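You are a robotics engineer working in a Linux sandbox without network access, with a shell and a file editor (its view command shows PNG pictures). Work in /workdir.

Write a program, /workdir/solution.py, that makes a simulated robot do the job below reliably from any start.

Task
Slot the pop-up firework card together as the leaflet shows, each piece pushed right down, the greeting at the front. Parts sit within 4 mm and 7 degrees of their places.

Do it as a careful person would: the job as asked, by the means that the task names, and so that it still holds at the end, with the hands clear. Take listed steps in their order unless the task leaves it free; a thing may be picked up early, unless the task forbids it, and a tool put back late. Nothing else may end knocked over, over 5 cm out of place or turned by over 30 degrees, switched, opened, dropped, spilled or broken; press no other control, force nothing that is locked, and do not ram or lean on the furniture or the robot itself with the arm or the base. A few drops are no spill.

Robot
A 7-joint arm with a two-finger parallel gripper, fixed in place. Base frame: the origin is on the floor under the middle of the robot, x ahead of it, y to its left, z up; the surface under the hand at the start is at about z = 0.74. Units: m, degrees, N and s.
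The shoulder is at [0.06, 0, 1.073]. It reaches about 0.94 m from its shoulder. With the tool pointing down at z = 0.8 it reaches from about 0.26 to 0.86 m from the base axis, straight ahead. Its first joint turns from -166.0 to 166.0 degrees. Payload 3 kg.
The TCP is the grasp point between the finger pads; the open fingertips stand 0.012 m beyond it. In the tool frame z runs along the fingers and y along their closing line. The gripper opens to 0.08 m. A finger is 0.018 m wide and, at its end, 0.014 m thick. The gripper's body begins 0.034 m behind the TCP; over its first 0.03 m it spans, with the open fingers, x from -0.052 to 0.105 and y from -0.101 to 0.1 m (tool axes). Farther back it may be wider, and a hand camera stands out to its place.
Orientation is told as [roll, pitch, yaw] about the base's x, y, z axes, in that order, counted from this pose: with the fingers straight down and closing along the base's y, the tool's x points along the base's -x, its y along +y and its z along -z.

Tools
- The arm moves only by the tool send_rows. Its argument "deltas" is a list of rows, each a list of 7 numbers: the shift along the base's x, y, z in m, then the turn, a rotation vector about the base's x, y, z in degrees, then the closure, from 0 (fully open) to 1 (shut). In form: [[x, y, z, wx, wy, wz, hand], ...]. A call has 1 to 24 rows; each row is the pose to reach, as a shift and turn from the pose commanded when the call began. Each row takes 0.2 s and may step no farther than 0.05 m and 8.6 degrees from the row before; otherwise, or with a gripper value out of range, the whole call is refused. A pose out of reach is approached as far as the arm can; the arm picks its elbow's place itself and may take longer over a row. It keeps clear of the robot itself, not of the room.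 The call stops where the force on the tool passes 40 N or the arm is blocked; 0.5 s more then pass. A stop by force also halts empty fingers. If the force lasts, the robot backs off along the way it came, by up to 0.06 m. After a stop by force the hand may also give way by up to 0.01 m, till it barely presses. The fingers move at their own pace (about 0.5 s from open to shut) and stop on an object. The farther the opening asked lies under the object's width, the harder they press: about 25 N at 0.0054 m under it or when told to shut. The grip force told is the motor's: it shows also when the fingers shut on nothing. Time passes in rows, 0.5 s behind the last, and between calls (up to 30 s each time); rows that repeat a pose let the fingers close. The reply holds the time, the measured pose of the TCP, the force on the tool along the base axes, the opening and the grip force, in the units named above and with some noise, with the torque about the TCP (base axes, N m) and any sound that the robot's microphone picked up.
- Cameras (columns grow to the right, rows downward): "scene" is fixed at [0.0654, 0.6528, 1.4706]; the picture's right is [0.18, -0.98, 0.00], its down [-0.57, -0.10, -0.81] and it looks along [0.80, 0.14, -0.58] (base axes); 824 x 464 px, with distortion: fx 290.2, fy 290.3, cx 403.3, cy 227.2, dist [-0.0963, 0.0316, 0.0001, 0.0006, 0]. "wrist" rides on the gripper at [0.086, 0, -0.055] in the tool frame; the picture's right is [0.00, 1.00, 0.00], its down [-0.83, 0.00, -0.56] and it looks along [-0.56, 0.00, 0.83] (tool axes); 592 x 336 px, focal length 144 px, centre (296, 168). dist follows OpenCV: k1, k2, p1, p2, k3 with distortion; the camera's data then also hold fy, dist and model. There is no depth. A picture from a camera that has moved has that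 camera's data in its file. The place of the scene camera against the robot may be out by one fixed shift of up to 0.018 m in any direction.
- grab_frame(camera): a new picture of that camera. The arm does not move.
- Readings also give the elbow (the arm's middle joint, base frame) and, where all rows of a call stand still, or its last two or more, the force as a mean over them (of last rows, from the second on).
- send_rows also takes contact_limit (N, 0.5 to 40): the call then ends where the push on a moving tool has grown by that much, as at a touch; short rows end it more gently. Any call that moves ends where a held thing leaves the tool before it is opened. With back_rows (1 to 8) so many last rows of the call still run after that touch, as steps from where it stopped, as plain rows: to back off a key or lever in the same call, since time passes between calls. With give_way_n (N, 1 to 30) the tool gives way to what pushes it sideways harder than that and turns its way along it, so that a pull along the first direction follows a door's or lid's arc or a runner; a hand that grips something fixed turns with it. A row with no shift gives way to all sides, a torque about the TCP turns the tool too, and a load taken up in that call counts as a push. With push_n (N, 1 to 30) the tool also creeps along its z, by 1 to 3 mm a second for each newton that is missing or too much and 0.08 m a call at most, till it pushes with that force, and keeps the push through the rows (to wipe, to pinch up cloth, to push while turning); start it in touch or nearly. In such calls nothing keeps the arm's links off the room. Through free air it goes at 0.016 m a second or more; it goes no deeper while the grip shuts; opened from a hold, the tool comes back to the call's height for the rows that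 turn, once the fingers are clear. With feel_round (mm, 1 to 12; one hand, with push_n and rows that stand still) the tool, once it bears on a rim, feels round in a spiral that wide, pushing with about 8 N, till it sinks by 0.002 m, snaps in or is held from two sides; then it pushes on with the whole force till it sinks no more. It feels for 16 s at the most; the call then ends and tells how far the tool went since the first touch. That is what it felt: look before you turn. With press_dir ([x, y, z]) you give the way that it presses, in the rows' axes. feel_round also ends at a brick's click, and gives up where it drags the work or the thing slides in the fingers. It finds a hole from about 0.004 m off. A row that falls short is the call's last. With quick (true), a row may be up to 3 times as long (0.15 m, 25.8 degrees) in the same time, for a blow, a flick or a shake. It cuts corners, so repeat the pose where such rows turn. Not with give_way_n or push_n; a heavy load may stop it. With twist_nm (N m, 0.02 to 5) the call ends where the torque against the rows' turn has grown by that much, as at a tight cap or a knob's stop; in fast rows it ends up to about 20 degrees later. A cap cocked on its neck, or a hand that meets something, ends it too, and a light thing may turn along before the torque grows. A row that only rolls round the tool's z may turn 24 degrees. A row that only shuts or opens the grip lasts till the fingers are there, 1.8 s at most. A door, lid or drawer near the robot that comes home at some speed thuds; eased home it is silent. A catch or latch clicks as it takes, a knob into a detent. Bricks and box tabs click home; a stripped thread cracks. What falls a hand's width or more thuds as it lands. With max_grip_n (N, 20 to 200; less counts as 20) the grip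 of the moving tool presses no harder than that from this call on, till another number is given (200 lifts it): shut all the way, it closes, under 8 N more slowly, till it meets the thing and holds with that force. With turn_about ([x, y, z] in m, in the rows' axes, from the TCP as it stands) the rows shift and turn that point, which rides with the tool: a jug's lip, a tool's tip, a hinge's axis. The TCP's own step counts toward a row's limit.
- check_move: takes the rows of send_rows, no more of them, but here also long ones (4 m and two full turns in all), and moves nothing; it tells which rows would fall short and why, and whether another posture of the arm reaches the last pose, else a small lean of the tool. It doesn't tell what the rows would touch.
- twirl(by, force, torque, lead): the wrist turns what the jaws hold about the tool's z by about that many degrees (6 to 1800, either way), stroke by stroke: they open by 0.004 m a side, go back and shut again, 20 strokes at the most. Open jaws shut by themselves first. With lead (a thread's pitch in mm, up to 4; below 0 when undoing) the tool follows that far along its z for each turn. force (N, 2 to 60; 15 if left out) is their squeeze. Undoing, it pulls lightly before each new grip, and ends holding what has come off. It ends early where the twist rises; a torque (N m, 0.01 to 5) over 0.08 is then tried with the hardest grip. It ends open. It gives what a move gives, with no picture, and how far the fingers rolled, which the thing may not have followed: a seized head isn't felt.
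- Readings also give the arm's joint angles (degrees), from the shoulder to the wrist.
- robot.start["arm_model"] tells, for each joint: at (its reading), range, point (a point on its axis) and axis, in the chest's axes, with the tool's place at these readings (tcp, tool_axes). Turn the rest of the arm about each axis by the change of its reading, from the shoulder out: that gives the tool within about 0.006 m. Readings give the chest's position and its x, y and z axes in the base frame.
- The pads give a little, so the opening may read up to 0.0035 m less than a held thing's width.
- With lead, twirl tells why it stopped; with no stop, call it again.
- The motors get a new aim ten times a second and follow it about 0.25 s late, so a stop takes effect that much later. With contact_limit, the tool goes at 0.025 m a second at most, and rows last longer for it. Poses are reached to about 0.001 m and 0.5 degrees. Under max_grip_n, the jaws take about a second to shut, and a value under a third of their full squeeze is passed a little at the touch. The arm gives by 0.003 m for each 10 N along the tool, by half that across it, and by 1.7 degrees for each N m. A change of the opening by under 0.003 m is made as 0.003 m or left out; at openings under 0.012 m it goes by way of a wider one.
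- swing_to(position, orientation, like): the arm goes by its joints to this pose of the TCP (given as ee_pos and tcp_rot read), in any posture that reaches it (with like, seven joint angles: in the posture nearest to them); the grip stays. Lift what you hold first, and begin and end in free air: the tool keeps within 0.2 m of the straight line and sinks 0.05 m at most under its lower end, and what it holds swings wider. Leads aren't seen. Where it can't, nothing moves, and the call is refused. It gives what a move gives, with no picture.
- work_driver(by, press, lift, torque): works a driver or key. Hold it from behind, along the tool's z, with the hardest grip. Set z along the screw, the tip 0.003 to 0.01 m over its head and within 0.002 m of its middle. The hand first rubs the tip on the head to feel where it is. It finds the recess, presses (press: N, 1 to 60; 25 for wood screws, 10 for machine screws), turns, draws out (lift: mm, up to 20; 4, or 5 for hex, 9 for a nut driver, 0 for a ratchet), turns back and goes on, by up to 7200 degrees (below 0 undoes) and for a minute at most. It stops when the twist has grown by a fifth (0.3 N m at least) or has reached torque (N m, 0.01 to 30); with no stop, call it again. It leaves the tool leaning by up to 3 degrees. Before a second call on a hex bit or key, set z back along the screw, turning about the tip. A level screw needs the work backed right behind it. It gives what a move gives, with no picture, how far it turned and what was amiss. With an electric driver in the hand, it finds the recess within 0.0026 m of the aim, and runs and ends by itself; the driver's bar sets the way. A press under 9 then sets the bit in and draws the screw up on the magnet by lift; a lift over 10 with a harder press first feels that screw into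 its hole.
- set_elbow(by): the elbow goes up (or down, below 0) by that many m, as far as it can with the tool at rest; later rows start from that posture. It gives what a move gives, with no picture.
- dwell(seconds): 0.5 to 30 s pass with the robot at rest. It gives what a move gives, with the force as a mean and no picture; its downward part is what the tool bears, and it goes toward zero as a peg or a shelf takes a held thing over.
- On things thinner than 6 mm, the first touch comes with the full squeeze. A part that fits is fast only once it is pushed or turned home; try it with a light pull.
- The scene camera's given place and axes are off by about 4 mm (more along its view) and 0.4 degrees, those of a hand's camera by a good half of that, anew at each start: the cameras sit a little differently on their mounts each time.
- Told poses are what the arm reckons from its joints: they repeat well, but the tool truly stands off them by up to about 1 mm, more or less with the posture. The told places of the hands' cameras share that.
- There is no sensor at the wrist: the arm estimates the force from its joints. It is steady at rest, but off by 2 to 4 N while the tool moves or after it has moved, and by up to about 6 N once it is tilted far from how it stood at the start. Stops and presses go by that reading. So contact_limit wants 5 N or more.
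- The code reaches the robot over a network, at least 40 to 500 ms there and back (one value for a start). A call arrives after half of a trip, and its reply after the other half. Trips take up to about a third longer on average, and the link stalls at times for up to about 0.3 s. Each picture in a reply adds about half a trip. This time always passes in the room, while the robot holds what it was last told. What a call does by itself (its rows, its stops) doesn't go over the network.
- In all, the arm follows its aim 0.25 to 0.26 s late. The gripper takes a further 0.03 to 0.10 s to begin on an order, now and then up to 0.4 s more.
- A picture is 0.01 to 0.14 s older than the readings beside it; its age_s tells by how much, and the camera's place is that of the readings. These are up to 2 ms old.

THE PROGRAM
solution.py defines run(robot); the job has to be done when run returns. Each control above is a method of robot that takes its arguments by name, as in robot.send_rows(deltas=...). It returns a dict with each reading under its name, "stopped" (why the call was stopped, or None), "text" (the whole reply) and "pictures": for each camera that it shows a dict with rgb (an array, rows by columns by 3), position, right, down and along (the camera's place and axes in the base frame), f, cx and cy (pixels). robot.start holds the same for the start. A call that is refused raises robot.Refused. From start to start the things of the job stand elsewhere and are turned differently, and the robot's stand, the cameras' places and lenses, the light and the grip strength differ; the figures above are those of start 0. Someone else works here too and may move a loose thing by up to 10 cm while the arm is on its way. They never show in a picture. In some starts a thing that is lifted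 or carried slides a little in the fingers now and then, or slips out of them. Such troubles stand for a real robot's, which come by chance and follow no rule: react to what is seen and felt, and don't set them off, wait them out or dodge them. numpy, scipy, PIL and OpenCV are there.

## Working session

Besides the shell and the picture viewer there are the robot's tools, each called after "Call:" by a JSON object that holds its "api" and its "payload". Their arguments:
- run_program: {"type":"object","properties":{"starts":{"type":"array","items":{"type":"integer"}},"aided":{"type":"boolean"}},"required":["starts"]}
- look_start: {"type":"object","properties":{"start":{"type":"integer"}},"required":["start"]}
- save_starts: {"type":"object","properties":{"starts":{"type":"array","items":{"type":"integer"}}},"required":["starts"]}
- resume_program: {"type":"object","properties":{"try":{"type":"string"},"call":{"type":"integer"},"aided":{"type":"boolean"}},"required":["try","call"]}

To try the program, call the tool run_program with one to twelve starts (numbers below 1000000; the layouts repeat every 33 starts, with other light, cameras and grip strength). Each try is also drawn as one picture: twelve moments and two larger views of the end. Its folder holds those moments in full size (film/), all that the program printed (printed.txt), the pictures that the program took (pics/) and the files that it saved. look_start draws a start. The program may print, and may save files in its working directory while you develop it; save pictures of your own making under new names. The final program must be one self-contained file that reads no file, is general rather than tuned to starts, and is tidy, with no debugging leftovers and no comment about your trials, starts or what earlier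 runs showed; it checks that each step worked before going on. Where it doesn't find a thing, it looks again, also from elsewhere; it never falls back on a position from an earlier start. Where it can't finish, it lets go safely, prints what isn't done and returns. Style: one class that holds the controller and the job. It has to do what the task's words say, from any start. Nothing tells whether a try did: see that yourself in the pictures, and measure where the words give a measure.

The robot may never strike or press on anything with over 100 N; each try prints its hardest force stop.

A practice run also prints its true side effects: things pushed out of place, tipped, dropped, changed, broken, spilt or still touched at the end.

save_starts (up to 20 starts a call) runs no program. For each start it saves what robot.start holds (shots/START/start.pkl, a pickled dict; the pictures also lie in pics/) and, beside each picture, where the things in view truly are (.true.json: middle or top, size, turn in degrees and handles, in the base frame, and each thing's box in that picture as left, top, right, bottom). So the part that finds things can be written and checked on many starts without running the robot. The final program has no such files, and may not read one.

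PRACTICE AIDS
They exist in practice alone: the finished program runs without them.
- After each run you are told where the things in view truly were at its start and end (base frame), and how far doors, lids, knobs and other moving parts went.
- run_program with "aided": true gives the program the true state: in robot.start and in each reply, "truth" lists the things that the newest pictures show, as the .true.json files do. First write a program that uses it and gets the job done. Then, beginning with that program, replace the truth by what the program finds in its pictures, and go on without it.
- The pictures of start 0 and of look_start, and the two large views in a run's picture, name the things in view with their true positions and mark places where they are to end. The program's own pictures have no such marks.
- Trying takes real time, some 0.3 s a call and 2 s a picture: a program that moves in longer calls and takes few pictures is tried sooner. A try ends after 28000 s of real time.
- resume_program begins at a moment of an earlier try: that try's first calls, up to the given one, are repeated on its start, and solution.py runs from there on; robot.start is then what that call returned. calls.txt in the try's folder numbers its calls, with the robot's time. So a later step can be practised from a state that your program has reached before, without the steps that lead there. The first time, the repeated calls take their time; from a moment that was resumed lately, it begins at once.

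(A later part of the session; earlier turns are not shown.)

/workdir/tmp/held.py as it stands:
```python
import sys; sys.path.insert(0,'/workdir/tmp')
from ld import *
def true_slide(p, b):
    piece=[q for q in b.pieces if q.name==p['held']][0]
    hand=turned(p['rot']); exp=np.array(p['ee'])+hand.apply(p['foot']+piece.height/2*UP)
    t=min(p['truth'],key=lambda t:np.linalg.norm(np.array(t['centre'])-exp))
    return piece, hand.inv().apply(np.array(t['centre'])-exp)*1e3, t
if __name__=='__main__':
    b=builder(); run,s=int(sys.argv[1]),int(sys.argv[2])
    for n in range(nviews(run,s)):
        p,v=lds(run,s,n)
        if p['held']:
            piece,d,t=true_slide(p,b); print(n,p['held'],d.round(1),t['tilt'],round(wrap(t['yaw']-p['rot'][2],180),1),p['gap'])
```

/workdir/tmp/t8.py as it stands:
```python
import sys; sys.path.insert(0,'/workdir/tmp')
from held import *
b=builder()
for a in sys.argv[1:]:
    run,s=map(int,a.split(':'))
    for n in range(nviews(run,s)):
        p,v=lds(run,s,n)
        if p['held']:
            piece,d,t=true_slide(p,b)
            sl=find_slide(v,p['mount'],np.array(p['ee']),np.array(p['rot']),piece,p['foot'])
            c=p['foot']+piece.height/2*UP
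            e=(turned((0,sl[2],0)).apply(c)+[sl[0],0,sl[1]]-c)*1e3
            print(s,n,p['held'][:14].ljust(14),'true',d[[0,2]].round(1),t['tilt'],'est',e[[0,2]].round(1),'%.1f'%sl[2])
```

```bash
cd /workdir && python3 tmp/t8.py 13:1 15:1 15:6 | awk '{print}' | head -120
```

```text
1 17 left strut     true [ 0.7 -0.6] 1 est [ 0.6 -0.2] -0.0
1 18 left strut     true [-0.6 -0.6] 1 est [-0.3 -0.2] 0.0
1 21 middle strut   true [-0.1 -0.3] 0 est [-0.2  0.2] 0.0
1 22 middle strut   true [-0.4  0.4] 0 est [-0.2  0.5] 0.0
1 25 right strut    true [0.7 0.1] 1 est [0.5 0.5] -0.0
1 26 right strut    true [-0.5 -0.4] 1 est [-0.2 -0.2] 0.0
1 29 short pink cut true [-1.4  0.3] 0 est [1.1 1.5] -2.2
1 30 short pink cut true [-1.4  0.1] 0 est [-0.3  0.9] 0.2
1 33 short yellow c true [-1.1  0. ] 0 est [-0.3  0.2] 0.1
1 34 short yellow c true [-1.6 -0.1] 1 est [-0.4  0.1] 0.1
1 37 short teal cut true [-0.6 -0.2] 0 est [1.1 0.6] -2.2
1 38 short teal cut true [-1.3 -0.7] 1 est [-0.6 -0.1] 0.2
1 41 medium yellow  true [-1.6 -0.3] 0 est [3.1 1. ] -4.3
1 42 medium yellow  true [-1.5 -0.6] 0 est [-0.  -0.2] 0.0
1 45 medium teal cu true [-0.9 -0.3] 0 est [-1.9 -0.1] 2.7
1 46 medium teal cu true [-1.  -0.6] 0 est [0.  0.2] 0.0
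1 49 medium pink cu true [-1.8 -0.2] 0 est [-0.4  0.1] 0.1
1 50 medium pink cu true [-1.6 -0. ] 0 est [ 0.1 -0.1] -0.0
1 53 tall teal cut- true [-0.1  0.7] 0 est [-2.3  1.3] 2.4
1 54 tall teal cut- true [-0.4  0.9] 0 est [0.3 1. ] -0.1
1 57 tall pink cut- true [-1.2 -0. ] 0 est [-0.8  0.7] 0.9
1 58 tall pink cut- true [-0.4 -0.7] 0 est [0.  0.4] 0.0
1 61 tall yellow cu true [-1.6 -0.2] 0 est [-0.6  0.5] 0.3
1 62 tall yellow cu true [-1.4 -0. ] 0 est [-0.4  0.2] 0.2
1 67 backdrop       true [-1.9  0.1] 0 est [-0.  -0.7] 0.0
1 68 backdrop       true [-1.8  0.4] 0 est [ 3.5 -3. ] -3.2
1 17 left strut     true [ 0.1 -0.2] 1 est [ 0.1 -0.1] -0.0
1 18 left strut     true [-0.4  0.5] 0 est [-0.1  0.2] 0.0
1 21 middle strut   true [ 0.6 -0.4] 0 est [0.5 0.2] -0.0
1 22 middle strut   true [-0.4 -0.9] 0 est [ 0.3 -0.3] -0.0
1 25 right strut    true [-0.4  0.1] 0 est [-0.  0.] 0.0
1 26 right strut    true [-1.6 -0.2] 0 est [-0.8 -0.9] 0.1
1 29 short pink cut true [-0.7 -0.4] 0 est [-1.9  0.1] 3.7
1 30 short pink cut true [-0.8  0.1] 0 est [-0.2  0.7] 0.1
1 33 short yellow c true [-1.2 -0.5] 1 est [-1.2  0.3] 2.4
1 34 short yellow c true [-1.   0.4] 0 est [-0.3  0.8] 0.2
1 37 short teal cut true [-0.8 -0.4] 0 est [-1.5 -0.3] 3.0
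1 38 short teal cut true [-1.  1.] 1 est [0.3 1.1] -0.0
1 41 medium yellow  true [-1.3 -0.2] 0 est [2.7 1.3] -3.8
1 42 medium yellow  true [-1.6  0.1] 0 est [0.1 0.6] -0.0
1 45 medium teal cu true [-1.  0.] 0 est [2.4 1.3] -3.3
1 46 medium teal cu true [-1.  0.] 0 est [-0.1  0.6] 0.1
1 49 medium pink cu true [-0.1  0.4] 0 est [3.  2.3] -4.2
1 50 medium pink cu true [-1.6  0.4] 0 est [-0.2  0.9] 0.1
1 51 medium pink cu true [-0.9 -0.3] 3 est [-0.2  1. ] 0.1
1 52 medium pink cu true [-1.1 -0.8] 2 est [-0.   0.5] 0.0
1 55 tall teal cut- true [-0.6  0.3] 0 est [-2.4  0.8] 2.5
1 56 tall teal cut- true [-0.5 -0.7] 0 est [1.5 0.5] -1.6
1 57 tall teal cut- true [-0.4  0.8] 1 est [2.6 2.4] -2.8
1 58 tall teal cut- true [-0.2  0.2] 1 est [-0.  1.] 0.1
1 61 tall pink cut- true [-1.8  0.1] 0 est [-0.3  0.5] 0.1
1 62 tall pink cut- true [-1.9 -0. ] 0 est [0.2 0.5] -0.1
1 63 tall pink cut- true [-1.7  0.4] 1 est [-0.2  0.4] 0.1
1 64 tall pink cut- true [-1.3 -0.2] 2 est [0.2 0.8] -0.1
1 67 tall yellow cu true [-1.   0.5] 0 est [-0.1  0.5] 0.1
1 68 tall yellow cu true [-1.1 -0.9] 0 est [ 0.4 -0.6] -0.2
1 73 backdrop       true [-1.2  0.1] 0 est [ 0.4 -0.2] -0.1
1 74 backdrop       true [-1.   0.2] 0 est [-0.   0.4] 0.0
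1 75 backdrop       true [-0.9 -0.5] 0 est [-2.1  1.9] 1.9
1 76 backdrop       true [-1.3 -1. ] 0 est [-0.1 -0.6] 0.0
1 77 backdrop       true [-0.  -0.4] 1 est [ 2.3 -1.4] -2.1
1 78 backdrop       true [ 0.5 -0.8] 1 est [ 0.8 -0.5] -0.7
6 21 left strut     true [ 0.4 -0.3] 0 est [-0.1  0. ] 0.0
6 22 left strut     true [0.6 0.3] 0 est [-0.1  0. ] 0.0
6 25 middle strut   true [ 0.3 -0.3] 1 est [-0.  -0.2] -0.0
6 26 middle strut   true [-0.4  0.4] 1 est [-0.4 -0.2] 0.0
6 29 right strut    true [ 0.9 -0.1] 0 est [0.1 0.3] -0.0
6 30 right strut    true [ 0.2 -0.6] 0 est [-0.4 -0.3] 0.0
6 33 short pink cut true [-0.6  0.3] 1 est [-1.1  0.4] 2.2
6 34 short pink cut true [-0.   0.6] 0 est [-0.2  0.6] 0.1
6 37 short yellow c true [-0.6  0.5] 0 est [-0.8  0.3] 1.6
6 38 short yellow c true [ 0.4 -0.3] 0 est [-0.4  0.5] 0.2
```

```bash
cd /workdir && cat core.py dev.py > solution.py && python3 -c "import solution" && rm -f log.txt
```

```text
(no output)
```

Call:
{"api": "run_program", "payload": {"starts": [1,3,4,5], "aided": true}}

```text
start 1: the program ran to its end; ended at 734 s after 504 calls; force stops 0; side effects: none; picture: runs/016_start1/film.png
truly, at the start (base frame, m): pop-up card base middle [0.513, 0.348, 0.765], turned -117.0 degrees; slotted card strut middle [0.698, 0.258, 0.763], turned 21.0 degrees; slotted card strut middle [0.719, 0.202, 0.763], turned 21.0 degrees; slotted card strut middle [0.74, 0.146, 0.763], turned 21.0 degrees; short firework cut-out middle [0.297, 0.53, 0.781], turned -45.0 degrees; short firework cut-out middle [0.344, 0.484, 0.781], turned -45.0 degrees; short firework cut-out middle [0.25, 0.577, 0.781], turned -45.0 degrees; medium firework cut-out middle [0.397, 0.537, 0.794], turned -45.0 degrees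; medium firework cut-out middle [0.303, 0.63, 0.794], turned -45.0 degrees; medium firework cut-out middle [0.35, 0.583, 0.794], turned -45.0 degrees; tall firework cut-out middle [0.358, 0.684, 0.807], turned -45.0 degrees; tall firework cut-out middle [0.451, 0.591, 0.807], turned -45.0 degrees; tall firework cut-out middle [0.404, 0.638, 0.807], turned -45.0 degrees; night sky backdrop middle [0.834, 0.245, 0.818], turned -69.0 degrees; cut-out board middle [0.35, 0.583, 0.751], turned -45.0 degrees
truly, at the end (base frame, m): pop-up card base middle [0.514, 0.35, 0.765], turned -45.0 degrees; slotted card strut middle [0.487, 0.378, 0.776], turned 45.0 degrees; slotted card strut middle [0.515, 0.35, 0.776], turned 45.0 degrees; slotted card strut middle [0.543, 0.322, 0.776], turned 45.0 degrees; short firework cut-out middle [0.459, 0.351, 0.798], turned -45.0 degrees; short firework cut-out middle [0.485, 0.324, 0.798], turned -45.0 degrees; short firework cut-out middle [0.515, 0.295, 0.798], turned -45.0 degrees; medium firework cut-out middle [0.476, 0.367, 0.811], turned -45.0 degrees; medium firework cut-out middle [0.503, 0.34, 0.811], turned -45.0 degrees; medium firework cut-out middle [0.536, 0.31, 0.811], turned -45.0 degrees; tall firework cut-out middle [0.493, 0.385, 0.824], turned -45.0 degrees; tall firework cut-out middle [0.521, 0.357, 0.824], turned -45.0 degrees; tall firework cut-out middle [0.55, 0.328, 0.824], turned -45.0 degrees; night sky backdrop middle [0.544, 0.38, 0.835], turned -45.0 degrees; strut board middle [0.757, 0.216, 0.751], turned -70.0 degrees; cut-out board middle [0.351, 0.583, 0.751], turned -45.0 degrees
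HEADS 0.53(+0.0,+1.2) 0.44(-4.4,+0.0) 0.52(-0.6,+0.2) 0.73(+1.2,-4.7) 0.68(-1.0,-5.0) 0.60(+6.3,+0.4) 0.00(-0.0,+0.0) 0.90(-0.0,-7.7) 0.00(-0.0,+0.0)
FINAL -38,0/0 1,0/0 41,0/0 | +1,+0/0 -2,-0/5 +0,+0/0 +2,-2/5 -0,-2/5 +4,-1/5 +1,-3/5 +1,-4/5 +2,-4/5 bd +1,+3/2

start 3: the program ran to its end; ended at 553 s after 478 calls; force stops 0; side effects: none; picture: runs/016_start3/film.png
truly, at the start (base frame, m): pop-up card base middle [0.533, 0.447, 0.765], turned 38.0 degrees; slotted card strut middle [0.663, 0.3, 0.763], turned 13.0 degrees; slotted card strut middle [0.676, 0.241, 0.763], turned 13.0 degrees; slotted card strut middle [0.689, 0.183, 0.763], turned 13.0 degrees; short firework cut-out middle [0.299, 0.532, 0.781], turned -40.0 degrees; short firework cut-out middle [0.349, 0.489, 0.781], turned -40.0 degrees; short firework cut-out middle [0.249, 0.575, 0.781], turned -40.0 degrees; medium firework cut-out middle [0.398, 0.547, 0.794], turned -40.0 degrees; medium firework cut-out middle [0.297, 0.632, 0.794], turned -40.0 degrees; medium firework cut-out middle [0.348, 0.589, 0.794], turned -40.0 degrees; tall firework cut-out middle [0.347, 0.691, 0.807], turned -40.0 degrees; tall firework cut-out middle [0.448, 0.605, 0.807], turned -40.0 degrees; tall firework cut-out middle [0.397, 0.648, 0.807], turned -40.0 degrees; night sky backdrop middle [0.795, 0.268, 0.818], turned -77.0 degrees; cut-out board middle [0.348, 0.589, 0.751], turned -40.0 degrees
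truly, at the end (base frame, m): pop-up card base middle [0.546, 0.439, 0.765], turned -39.0 degrees; slotted card strut middle [0.515, 0.465, 0.776], turned 51.0 degrees; slotted card strut middle [0.546, 0.44, 0.776], turned 51.0 degrees; slotted card strut middle [0.577, 0.414, 0.776], turned 51.0 degrees; short firework cut-out middle [0.491, 0.434, 0.798], turned -39.0 degrees; short firework cut-out middle [0.523, 0.408, 0.798], turned -39.0 degrees; short firework cut-out middle [0.553, 0.384, 0.798], turned -39.0 degrees; medium firework cut-out middle [0.507, 0.455, 0.811], turned -39.0 degrees; medium firework cut-out middle [0.539, 0.431, 0.811], turned -39.0 degrees; medium firework cut-out middle [0.567, 0.402, 0.811], turned -39.0 degrees; tall firework cut-out middle [0.52, 0.478, 0.824], turned -39.0 degrees; tall firework cut-out middle [0.552, 0.447, 0.824], turned -39.0 degrees; tall firework cut-out middle [0.583, 0.422, 0.824], turned -39.0 degrees; night sky backdrop middle [0.569, 0.468, 0.835], turned -39.0 degrees; strut board middle [0.706, 0.247, 0.751], turned -77.0 degrees; cut-out board middle [0.348, 0.589, 0.751], turned -40.0 degrees
HEADS 0.52(+1.1,+0.4) 0.51(+3.9,+1.1) 0.58(+0.1,+0.2) 0.66(-0.1,-1.2) 0.64(-0.2,+2.4) 0.56(+0.2,-5.1) 0.00(-0.0,+0.0) 0.00(-0.0,+0.0) 0.00(-0.0,+0.0)
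FINAL -41,1/0 -1,1/0 40,0/0 | +0,+1/0 +2,+1/5 -0,+1/0 -1,+1/0 -1,+2/3 -1,-2/5 -5,+1/5 -1,-3/5 -1,-3/5 bd -1,-2/2

start 4: the program ran to its end; ended at 555 s after 495 calls; force stops 0; side effects: none; picture: runs/016_start4/film.png
truly, at the start (base frame, m): pop-up card base middle [0.604, 0.366, 0.765], turned -13.0 degrees; slotted card strut middle [0.743, 0.191, 0.763], turned 47.0 degrees; slotted card strut middle [0.787, 0.15, 0.763], turned 47.0 degrees; slotted card strut middle [0.831, 0.109, 0.763], turned 47.0 degrees; short firework cut-out middle [0.417, 0.489, 0.781], turned -41.0 degrees; short firework cut-out middle [0.466, 0.446, 0.781], turned -41.0 degrees; short firework cut-out middle [0.367, 0.533, 0.781], turned -41.0 degrees; medium firework cut-out middle [0.516, 0.502, 0.794], turned -41.0 degrees; medium firework cut-out middle [0.417, 0.589, 0.794], turned -41.0 degrees; medium firework cut-out middle [0.466, 0.545, 0.794], turned -41.0 degrees; tall firework cut-out middle [0.467, 0.647, 0.807], turned -41.0 degrees; tall firework cut-out middle [0.566, 0.56, 0.807], turned -41.0 degrees; tall firework cut-out middle [0.517, 0.603, 0.807], turned -41.0 degrees; night sky backdrop middle [0.871, 0.24, 0.818], turned -43.0 degrees; cut-out board middle [0.466, 0.545, 0.751], turned -41.0 degrees
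truly, at the end (base frame, m): pop-up card base middle [0.627, 0.346, 0.765], turned -42.0 degrees; slotted card strut middle [0.598, 0.373, 0.776], turned 48.0 degrees; slotted card strut middle [0.627, 0.346, 0.776], turned 48.0 degrees; slotted card strut middle [0.657, 0.32, 0.776], turned 48.0 degrees; short firework cut-out middle [0.572, 0.344, 0.798], turned -42.0 degrees; short firework cut-out middle [0.601, 0.317, 0.798], turned -42.0 degrees; short firework cut-out middle [0.631, 0.29, 0.798], turned -42.0 degrees; medium firework cut-out middle [0.587, 0.362, 0.811], turned -42.0 degrees; medium firework cut-out middle [0.617, 0.335, 0.811], turned -42.0 degrees; medium firework cut-out middle [0.647, 0.308, 0.811], turned -42.0 degrees; tall firework cut-out middle [0.604, 0.38, 0.824], turned -42.0 degrees; tall firework cut-out middle [0.634, 0.353, 0.824], turned -42.0 degrees; tall firework cut-out middle [0.663, 0.327, 0.824], turned -42.0 degrees; night sky backdrop middle [0.654, 0.375, 0.835], turned -42.0 degrees; strut board middle [0.814, 0.18, 0.751], turned -43.0 degrees; cut-out board middle [0.466, 0.545, 0.751], turned -42.0 degrees
HEADS 0.54(+1.2,+0.3) 0.48(+0.7,+1.8) 0.56(-0.5,-0.2) 0.70(+0.1,-6.3) 0.65(-0.2,-3.4) 0.63(-0.5,-5.2) 0.00(-0.0,+0.0) 0.92(-0.0,-8.1) 0.00(-0.0,+0.0)
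FINAL -40,1/0 -1,0/0 39,1/0 | -0,+1/0 -1,+0/0 -0,+0/0 -1,-2/5 -1,-2/3 -0,-2/5 -0,-3/5 -0,-3/5 -1,-3/5 bd +0,+1/0

start 5: the program ran to its end; ended at 433 s after 282 calls; force stops 0; side effects: none; picture: runs/016_start5/film.png
truly, at the start (base frame, m): pop-up card base middle [0.702, 0.354, 0.765], turned 170.0 degrees; slotted card strut middle [0.815, 0.199, 0.763], turned 23.0 degrees; slotted card strut middle [0.838, 0.143, 0.763], turned 23.0 degrees; slotted card strut middle [0.861, 0.088, 0.763], turned 23.0 degrees; short firework cut-out middle [0.449, 0.457, 0.781], turned -37.0 degrees; short firework cut-out middle [0.502, 0.417, 0.781], turned -37.0 degrees; short firework cut-out middle [0.397, 0.497, 0.781], turned -37.0 degrees; medium firework cut-out middle [0.547, 0.477, 0.794], turned -37.0 degrees; medium firework cut-out middle [0.442, 0.557, 0.794], turned -37.0 degrees; medium firework cut-out middle [0.495, 0.517, 0.794], turned -37.0 degrees; tall firework cut-out middle [0.489, 0.618, 0.807], turned -37.0 degrees; tall firework cut-out middle [0.594, 0.538, 0.807], turned -37.0 degrees; tall firework cut-out middle [0.541, 0.578, 0.807], turned -37.0 degrees; night sky backdrop middle [0.951, 0.191, 0.818], turned -67.0 degrees
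truly, at the end (base frame, m): short firework cut-out middle [0.351, 0.486, 0.75], turned -87.0 degrees; medium firework cut-out middle [0.547, 0.477, 0.794], turned -37.0 degrees; medium firework cut-out middle [0.442, 0.557, 0.794], turned -37.0 degrees; medium firework cut-out middle [0.495, 0.517, 0.794], turned -37.0 degrees; tall firework cut-out middle [0.489, 0.618, 0.807], turned -37.0 degrees; tall firework cut-out middle [0.594, 0.538, 0.807], turned -37.0 degrees; tall firework cut-out middle [0.541, 0.578, 0.807], turned -37.0 degrees; cut-out board middle [0.495, 0.517, 0.751], turned -37.0 degrees; yellow baby t-shirt middle [0.284, 0.795, 0.748], its own corners (two of the hem, then the upper outer ends) [[0.178, 0.766, 0.742], [0.183, 0.761, 0.755], [0.189, 0.867, 0.745], [0.193, 0.879, 0.749]], the middle of its top edge [0.285, 0.686, 0.761], 32% lying open
Not finished: the hand did not get to [0.397 0.498 0.971]: stopped in row 5: the held thing left the tool; the commanded pose is now the measured one.
```

```bash
cd /workdir && for s in 1 3 4; do echo == $s; grep -E "CARD|insert|STOP|SOUND|slide \[|clock" runs/016_start$s/log.txt | cut -c1-150 | tail -42; done
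```

```text
== 1
   insert True off [-0.1  0.1  1.1] [ 0.  -0.1 -0.1] [1.7, 0.6, 0.3]
   CARD -39,-1/0 2,-1/0 41,0/0 |  
short pink cut-out clock 243.9 call 160
   slide [-0.26  0.    0.12]
   insert True off [ 0.1 -0.  -0. ] [ 0.1  0.  -0.1] [3.9, -0.5, 2.4]
   CARD -39,0/0 2,-1/0 41,0/0 | +2,-0/0 
short yellow cut-out clock 288.4 call 192
   slide [-0.26  0.34  0.13]
   insert True off [-0.4  0.   0.4] [-0.2 -0.1  0.3] [2.7, 2.0, 1.8]
   CARD -38,0/0 0,0/0 41,0/0 | +1,+1/0 +0,-0/0 
short teal cut-out clock 331.2 call 224
   slide [-0.17  1.7   0.16]
   insert True off [-0.5  0.4  1.9] [ 0.   0.1 -0.1] [5.0, -0.8, 2.0]
   CARD -38,0/0 0,0/0 41,-1/0 | +1,+0/0 +0,-1/0 +1,-0/0 
medium yellow cut-out clock 374.1 call 253
   slide [-0.24  0.35  0.16]
   insert True off [1.  0.5 0.6] [ 0.4 -0.1 -0.2] [3.0, 0.2, 2.4]
   CARD -39,1/0 1,0/0 41,1/0 | +1,+1/0 +0,-0/0 +1,+0/0 +2,-2/5 
medium teal cut-out clock 416.0 call 284
   slide [-0.28  0.46  0.19]
   insert True off [-0.3  0.9  0.2] [ 0.  -0.2 -0.3] [2.8, 0.9, 2.6]
   CARD -38,1/0 0,0/0 41,1/0 | +1,+0/0 -0,+0/0 -0,+1/0 +1,-2/5 +0,-3/5 
medium pink cut-out clock 461.6 call 316
   slide [-0.25  0.22  0.16]
   insert True off [ 0.4 -0.3  1.4] [ 0.1 -0.1  0.4] [5.1, 0.9, 0.8]
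   CARD -38,0/0 1,0/0 41,0/0 | +2,-0/0 -0,-0/0 -1,+0/5 +2,-2/5 +1,-3/5 +2,-3/5 
tall teal cut-out clock 504.7 call 347
   slide [-0.05  1.05  0.11]
   insert True off [-0.5  0.2  2. ] [-0.2  0.2 -0.1] [3.2, 1.0, 1.2]
   CARD -38,1/0 1,0/0 41,0/0 | +1,+1/0 -0,-0/0 -1,+0/5 +2,-2/5 -0,-2/5 +2,-3/5 +1,-3/5 
tall pink cut-out clock 546.7 call 377
   slide [-0.25  0.1   0.18]
   insert True off [ 0.7 -0.   0. ] [ 0.4 -0.1  0.1] [2.0, 0.3, 3.0]
   CARD -38,0/0 1,0/0 41,0/0 | +1,+1/0 +0,+0/0 -1,+0/5 +2,-2/5 +1,-3/5 +2,-3/5 +1,-3/5 +1,-4/5 
tall yellow cut-out clock 589.7 call 408
   slide [-0.18 -0.34  0.1 ]
   insert True off [ 0.2 -0.  -0.4] [ 0.1 -0.  -0.2] [4.4, 0.2, 1.9]
   CARD -38,0/0 1,-1/0 41,0/0 | +1,+0/0 -2,-0/5 +0,+0/0 +2,-2/5 -0,-2/5 -3,-0/5 +1,-3/5 +1,-4/5 +0,-4/5 
backdrop clock 634.4 call 441
   slide [-0.24  0.37  0.12]
   insert True off [1.  0.1 1.4] [ 0.3 -0.2 -0. ] [4.7, 1.4, -0.1]
   CARD -38,1/0 1,0/0 41,0/0 | +1,+1/0 -2,-0/5 +0,+0/0 +2,-2/5 -0,-2/5 +4,-0/5 +1,-3/5 +1,-3/5 +2,-4/5 bd +1,+3/2
== 3
   insert True off [ 0.3  0.3 -0.3] [-0.4 -0.   0.4] [0.7, 1.4, 1.6]
   CARD -41,1/0 -1,1/0 40,1/0 |  
short pink cut-out clock 181.1 call 144
   slide [-0.04 -1.94  0.72]
   insert True off [-0.  -0.1 -0. ] [ 0.1  0.1 -0. ] [1.2, 1.7, 1.2]
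   CARD -40,0/0 -1,1/0 40,0/0 | -1,+0/1 
short yellow cut-out clock 217.2 call 177
   slide [-0.46  0.07  0.21]
   insert True off [-0.2 -0.2  0.9] [ 0.   0.  -0.1] [1.5, 1.4, 0.5]
   CARD -40,0/0 -1,1/0 40,0/0 | -1,+0/0 -1,+1/0 
short teal cut-out clock 250.8 call 209
   slide [-0.16  0.43  0.09]
   insert True off [0.4 0.7 0.5] [-0.1  0.1  0.1] [-0.2, 1.1, 0.4]
   CARD -40,0/0 -1,1/0 39,1/0 | -1,+0/0 -1,+1/0 -1,+1/0 
medium yellow cut-out clock 285.4 call 240
   slide [-0.35 -0.13  0.19]
   insert True off [-0.6 -0.2  0.9] [ 0.  -0.1  0.1] [1.0, 0.7, -1.3]
   CARD -41,1/0 -1,0/0 39,0/0 | -1,-0/0 -1,+0/0 -1,+0/0 -1,-2/5 
medium teal cut-out clock 317.4 call 270
   slide [-0.15 -0.31  0.06]
   insert True off [ 0.2 -0.2  1.2] [ 0.3  0.1 -0. ] [1.1, 0.5, -0.5]
   CARD -41,1/0 0,1/0 39,1/0 | -1,+0/0 -1,+0/0 -1,+1/0 -1,-2/5 -0,-1/3 
medium pink cut-out clock 351.7 call 302
   slide [-0.1   0.62  0.1 ]
   insert True off [-0.3  0.1  0.5] [0.  0.4 0.4] [1.1, 1.2, 0.4]
   CARD -41,1/0 0,0/0 40,1/0 | -0,-0/0 -1,+0/0 +0,+1/0 -1,-2/5 -1,+3/2 +0,-1/4 
tall teal cut-out clock 385.3 call 333
   slide [-0.07  0.33  0.07]
   insert True off [0.2 0.3 1.4] [ 0.2 -0.2  0.2] [0.7, 2.6, -1.3]
   CARD -41,1/0 -1,0/0 39,0/0 | -1,+1/0 -1,+0/0 -0,+1/0 -1,-2/5 -1,+3/2 -1,-2/5 -5,+1/5 
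tall pink cut-out clock 419.4 call 364
   slide [-0.24  0.23  0.18]
   insert True off [ 0.3 -0.3  0.3] [ 0.2 -0.1  0. ] [0.2, 1.4, 0.9]
   CARD -41,1/0 -1,1/0 39,1/0 | -1,+2/0 -0,+1/0 -1,+1/0 -1,-2/5 -1,+3/3 -1,-2/5 -5,+1/5 -1,-3/5 
tall yellow cut-out clock 452.4 call 396
   slide [-0.29  0.7   0.25]
   insert True off [-0.2  0.3  1.2] [ 0.1 -0.   0.2] [1.6, 0.9, 1.2]
   CARD -41,1/0 0,2/0 39,0/0 | -1,+1/0 -1,+2/0 -0,+1/0 -1,-2/5 -1,+3/3 -0,-2/5 -5,+1/5 -1,-3/5 -1,-3/5 
backdrop clock 487.9 call 428
   slide [-0.01  0.47 -0.  ]
   insert True off [-0.7 -0.1  0.6] [-0.1  0.1 -0.1] [1.3, 3.1, 0.9]
   CARD -41,1/0 -1,1/0 39,1/0 | +0,+1/0 +1,+1/5 -0,+1/0 -1,+1/0 -1,+3/3 -1,-2/5 -5,+1/5 -1,-3/5 -1,-2/5 bd -1,-2/2
== 4
   insert True off [-0.5 -0.5  1.6] [-0.2  0.2 -0.3] [0.3, -0.9, 0.0]
   CARD -40,0/0 0,1/0 40,1/0 |  
short pink cut-out clock 172.6 call 142
   slide [-0.26  0.01  0.12]
   insert True off [-0.1 -0.3 -0.2] [-0.3 -0.2  0.1] [0.4, -1.6, 0.9]
   CARD -41,1/0 0,1/0 40,1/0 | -1,+1/0 
short yellow cut-out clock 207.6 call 175
   slide [-0.24  0.19  0.11]
   insert True off [ 0.1 -0.1  0.2] [ 0.4 -0.2 -0.1] [-0.5, -1.9, 0.2]
   CARD -41,0/0 0,0/0 40,0/0 | -1,+0/0 -0,+0/0 
short teal cut-out clock 239.9 call 207
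   slide [-0.02  0.27  0.02]
   insert True off [ 0.2 -0.7 -0. ] [-0.1  0.  -0. ] [1.3, -0.1, 0.7]
   CARD -41,0/0 0,1/0 40,1/0 | -1,+1/0 -0,+1/0 +0,+1/0 
medium yellow cut-out clock 274.7 call 239
   slide [-0.26  0.18  0.16]
   insert True off [-0.3  0.4  0.3] [ 0.3  0.2 -0.2] [0.2, -1.3, 0.4]
   CARD -41,1/0 0,1/0 40,1/0 | -1,+1/0 -0,+1/0 +0,+1/0 -1,-3/5 
medium teal cut-out clock 307.3 call 271
   slide [ -0.14 -15.13   0.04]
   insert True off [-0.2  0.1  0.3] [ 0.3  0.  -0.1] [-0.2, -1.4, 0.2]
   CARD -41,0/0 0,0/0 40,0/0 | -1,+0/0 -0,+0/0 +0,+0/0 -1,-3/5 -0,-2/3 
medium pink cut-out clock 341.0 call 303
   slide [-0.34 -1.21  0.11]
   insert True off [ 0.   0.5 -0.4] [0.1 0.1 0. ] [0.8, -1.0, 0.6]
   CARD -41,0/0 0,0/0 40,1/0 | -1,+0/0 -0,+0/0 +0,+1/0 -1,-3/5 -0,-1/3 -1,-2/5 
tall teal cut-out clock 375.7 call 337
   slide [-0.12 -0.09  0.07]
   insert True off [-0.3  0.6  0.4] [ 0.1  0.1 -0.1] [-0.2, -1.2, -0.5]
   CARD -41,0/0 -1,0/0 40,0/0 | -0,+1/0 -0,+0/0 -0,+0/0 -0,-2/5 -1,-2/3 -1,-2/5 -1,-4/5 
tall pink cut-out clock 410.0 call 369
   slide [-0.25  0.04  0.17]
   insert True off [ 0.1 -0.3 -0. ] [ 0.  -0.2  0. ] [0.2, -1.6, -0.3]
   CARD -41,0/0 0,0/0 40,0/0 | +0,+1/0 -0,+0/0 +0,+0/0 -0,-2/5 -0,-2/3 -1,-2/5 -1,-4/5 -1,-3/5 
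tall yellow cut-out clock 442.3 call 401
   slide [-0.34  0.22  0.24]
   insert True off [ 0.2 -0.3  1.3] [-0.3  0.  -0.1] [1.0, -0.2, -0.1]
   CARD -41,0/0 0,0/0 40,0/0 | +0,+1/0 -0,+0/0 +0,+0/0 +0,-2/5 -0,-2/3 -1,-2/5 -1,-4/5 -0,-3/5 -1,-3/5 
backdrop clock 474.5 call 432
   slide [-0.13  0.26  0.06]
   insert True off [-0.1  0.   0.3] [-0.1  0.2 -0. ] [1.1, -0.8, 0.2]
   CARD -40,1/0 -1,0/0 39,1/0 | -0,+1/0 -0,-0/0 -0,+0/0 -1,-2/5 -1,-2/3 -0,-2/5 -0,-3/5 -0,-3/5 -1,-3/5 bd +0,+1/0
```

```bash
cd /workdir && tail -32 runs/016_start5/log.txt | cut -c1-200; python3 tmp/held.py 16 5
```

```text
   insert True off [ 0.2  0.4 -0.1] [-0.1  0.  -0.1] [-2.4, 0.5, 0.1]
   CARD -41,0/0 -1,1/0 |  
right strut clock 283.9 call 177
  track v046 strut board True 0.68 [-0.33  0.7  -0.01] (array([ 0.5, -0.4]), -0.0)
   foot [ -0.014   0.    -28.9  ]
  track v047 base True 0.91 [0.48 0.72 0.11] (array([ 0.7, -1. ]), 0.2)
  track v048 base True 0.81 [ 0.08 -0.22  0.03] (array([ 0.8, -1.2]), 0.2)
   slide [0.03 0.32 0.  ]
   insert True off [-0.6  0.5  2.5] [-0.6  0.   0.2] [-0.5, -1.0, -0.6]
   CARD -41,0/0 -2,0/0 38,1/0 |  
short pink cut-out clock 328.7 call 208
  track v050 cut-out board True 0.79 [-0.15  0.13  0.05] (array([0.6, 0.2]), -0.5)
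   foot [  0.044   0.    -58.801]
  track v051 base True 0.93 [-0.74  0.65  0.29] (array([ 1.1, -0.6]), -0.5)
  track v052 base True 0.84 [ 0.65  0.05 -0.04] (array([ 1.7, -0.5]), -0.5)
   slide [-0.34 -0.07  0.16]
   insert True off [-0.2  0.1 -0.1] [-0.2 -0.2  0.2] [0.1, -0.8, 1.5]
   CARD -41,0/0 -1,0/0 38,0/0 | -1,+1/0 
short yellow cut-out clock 373.2 call 240
  track v054 cut-out board True 0.81 [0.13 0.02 0.05] (array([0.7, 0.3]), -0.5)
   foot [ -0.219   0.    -58.5  ]
  track v055 base True 0.91 [-0.13  0.48 -0.21] (array([ 0.6, -0.1]), 0.3)
  track v056 base True 0.94 [-0.12 -0.49  0.04] (array([ 0.5, -0.5]), 0.3)
   slide [-0.05 -0.1   1.56]
   insert True off [ 0.1 -0.2 -0.3] [-0.1 -0.  -0.5] [-0.4, 0.0, 1.3]
   CARD -41,0/0 -1,1/0 39,0/0 | -1,+1/0 -1,+1/0 
short teal cut-out clock 415.4 call 272
  track v058 cut-out board True 0.80 [-0.14 -0.38  0.08] (array([ 0.6, -0.1]), -0.4)
   foot [ -0.328   0.    -58.899]
   STOP stopped in row 5: the held thing left the tool; the commanded pose is  [0.398 0.497 0.965] [-1.3, -0.5, -0.8]
Not finished: the hand did not get to [0.397 0.498 0.971]: stopped in row 5: the held thing left the tool; the commanded pose is now the measured one.
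cpu 21.59540609
39 left strut [0.1 1.7 0. ] 0 0.7 0.0022
40 left strut [0.5 1.2 0.1] 0 0.8 0.0022
43 middle strut [ 0.6  1.9 -0.8] 0 0.9 0.0022
44 middle strut [ 0.   1.  -0.6] 0 0.4 0.0022
47 right strut [ 0.1  1.7 -0. ] 0 0.6 0.0022
48 right strut [-0.   1.3  0.2] 0 0.1 0.0022
51 short pink cut-out [ 0.  -0.7 -0.9] 0 0.8 0.0023
52 short pink cut-out [-0.2 -0.2 -0.5] 0 0.7 0.0023
55 short yellow cut-out [ 0.1 -0.1 -0.3] 0 0.6 0.0023
56 short yellow cut-out [-0.4 -0.3  0.4] 1 0.6 0.0023
```

View /workdir/runs/016_start5/film.png

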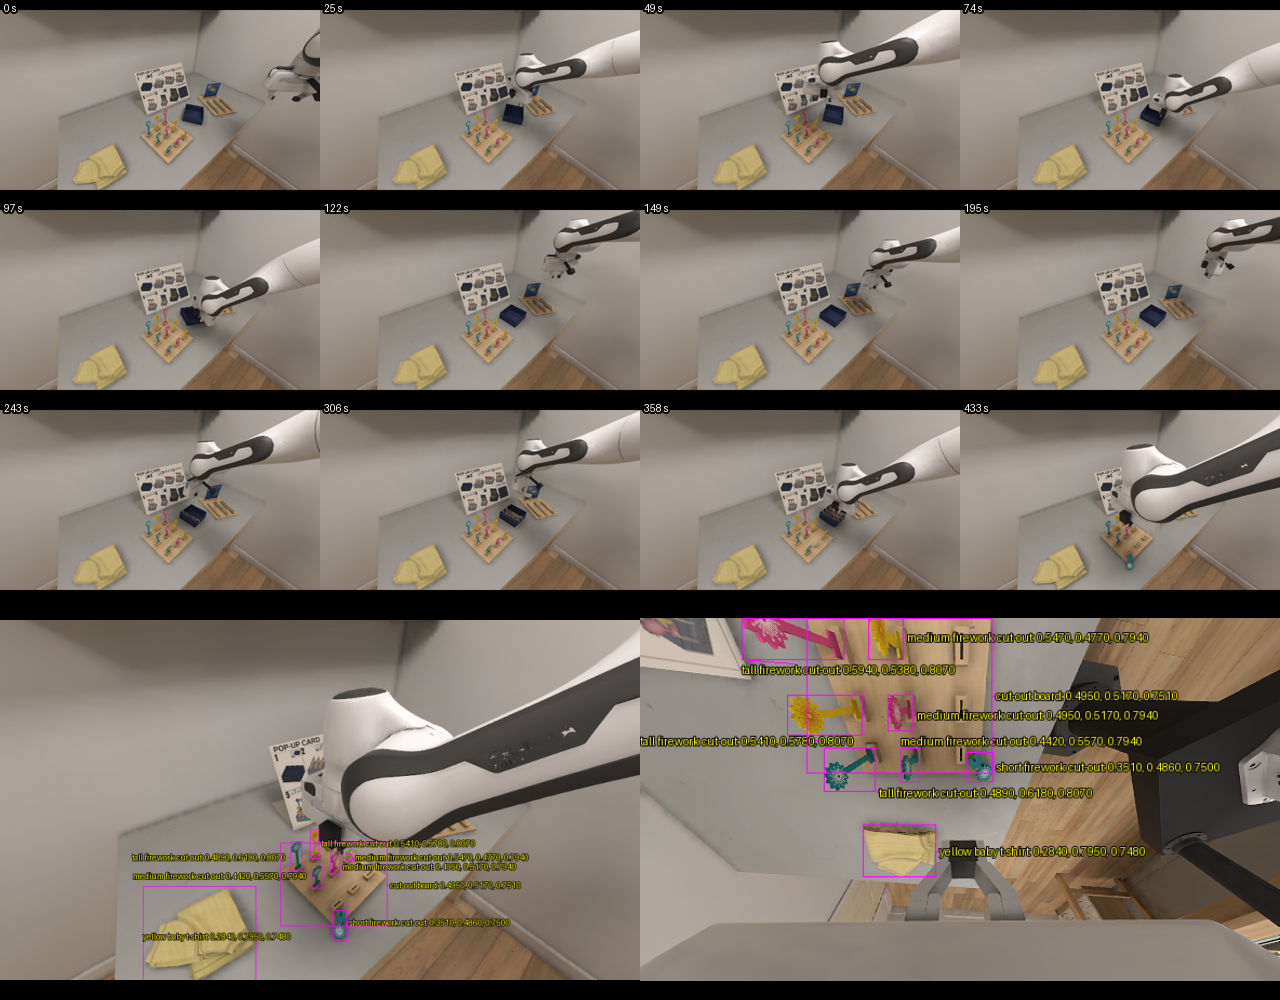

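```bash
cd /workdir && tail -8 runs/016_start5/calls.txt | cut -c1-400; tail -5 runs/015_start6/calls.txt | cut -c1-400; ls runs/016_start5 | head -30 | tr '\n' ' '; ls runs/016_start5/film
```

```text
275 421.8 s send_rows
276 423.4 s send_rows
277 423.7 s grab_frame
278 425.2 s send_rows
279 427.3 s send_rows
280 428.9 s send_rows
281 430.7 s send_rows
282 432.5 s send_rows
235 286.3 s send_rows
236 287.7 s send_rows
237 289.3 s send_rows
238 290.9 s send_rows
239 293.5 s send_rows
calls.txt film film.png log.txt pics printed.txt solution.py state00.pk state01.pk state02.pk state03.pk state04.pk state05.pk trace.pk v000.pkl v001.pkl v002.pkl v003.pkl v004.pkl v005.pkl v006.pkl v007.pkl v008.pkl v009.pkl v010.pkl v011.pkl v012.pkl v013.pkl v014.pkl v015.pkl 00_0s.png
01_25s.png
02_49s.png
03_74s.png
04_97s.png
05_122s.png
06_149s.png
07_195s.png
08_243s.png
09_306s.png
10_358s.png
11_433s.png
```

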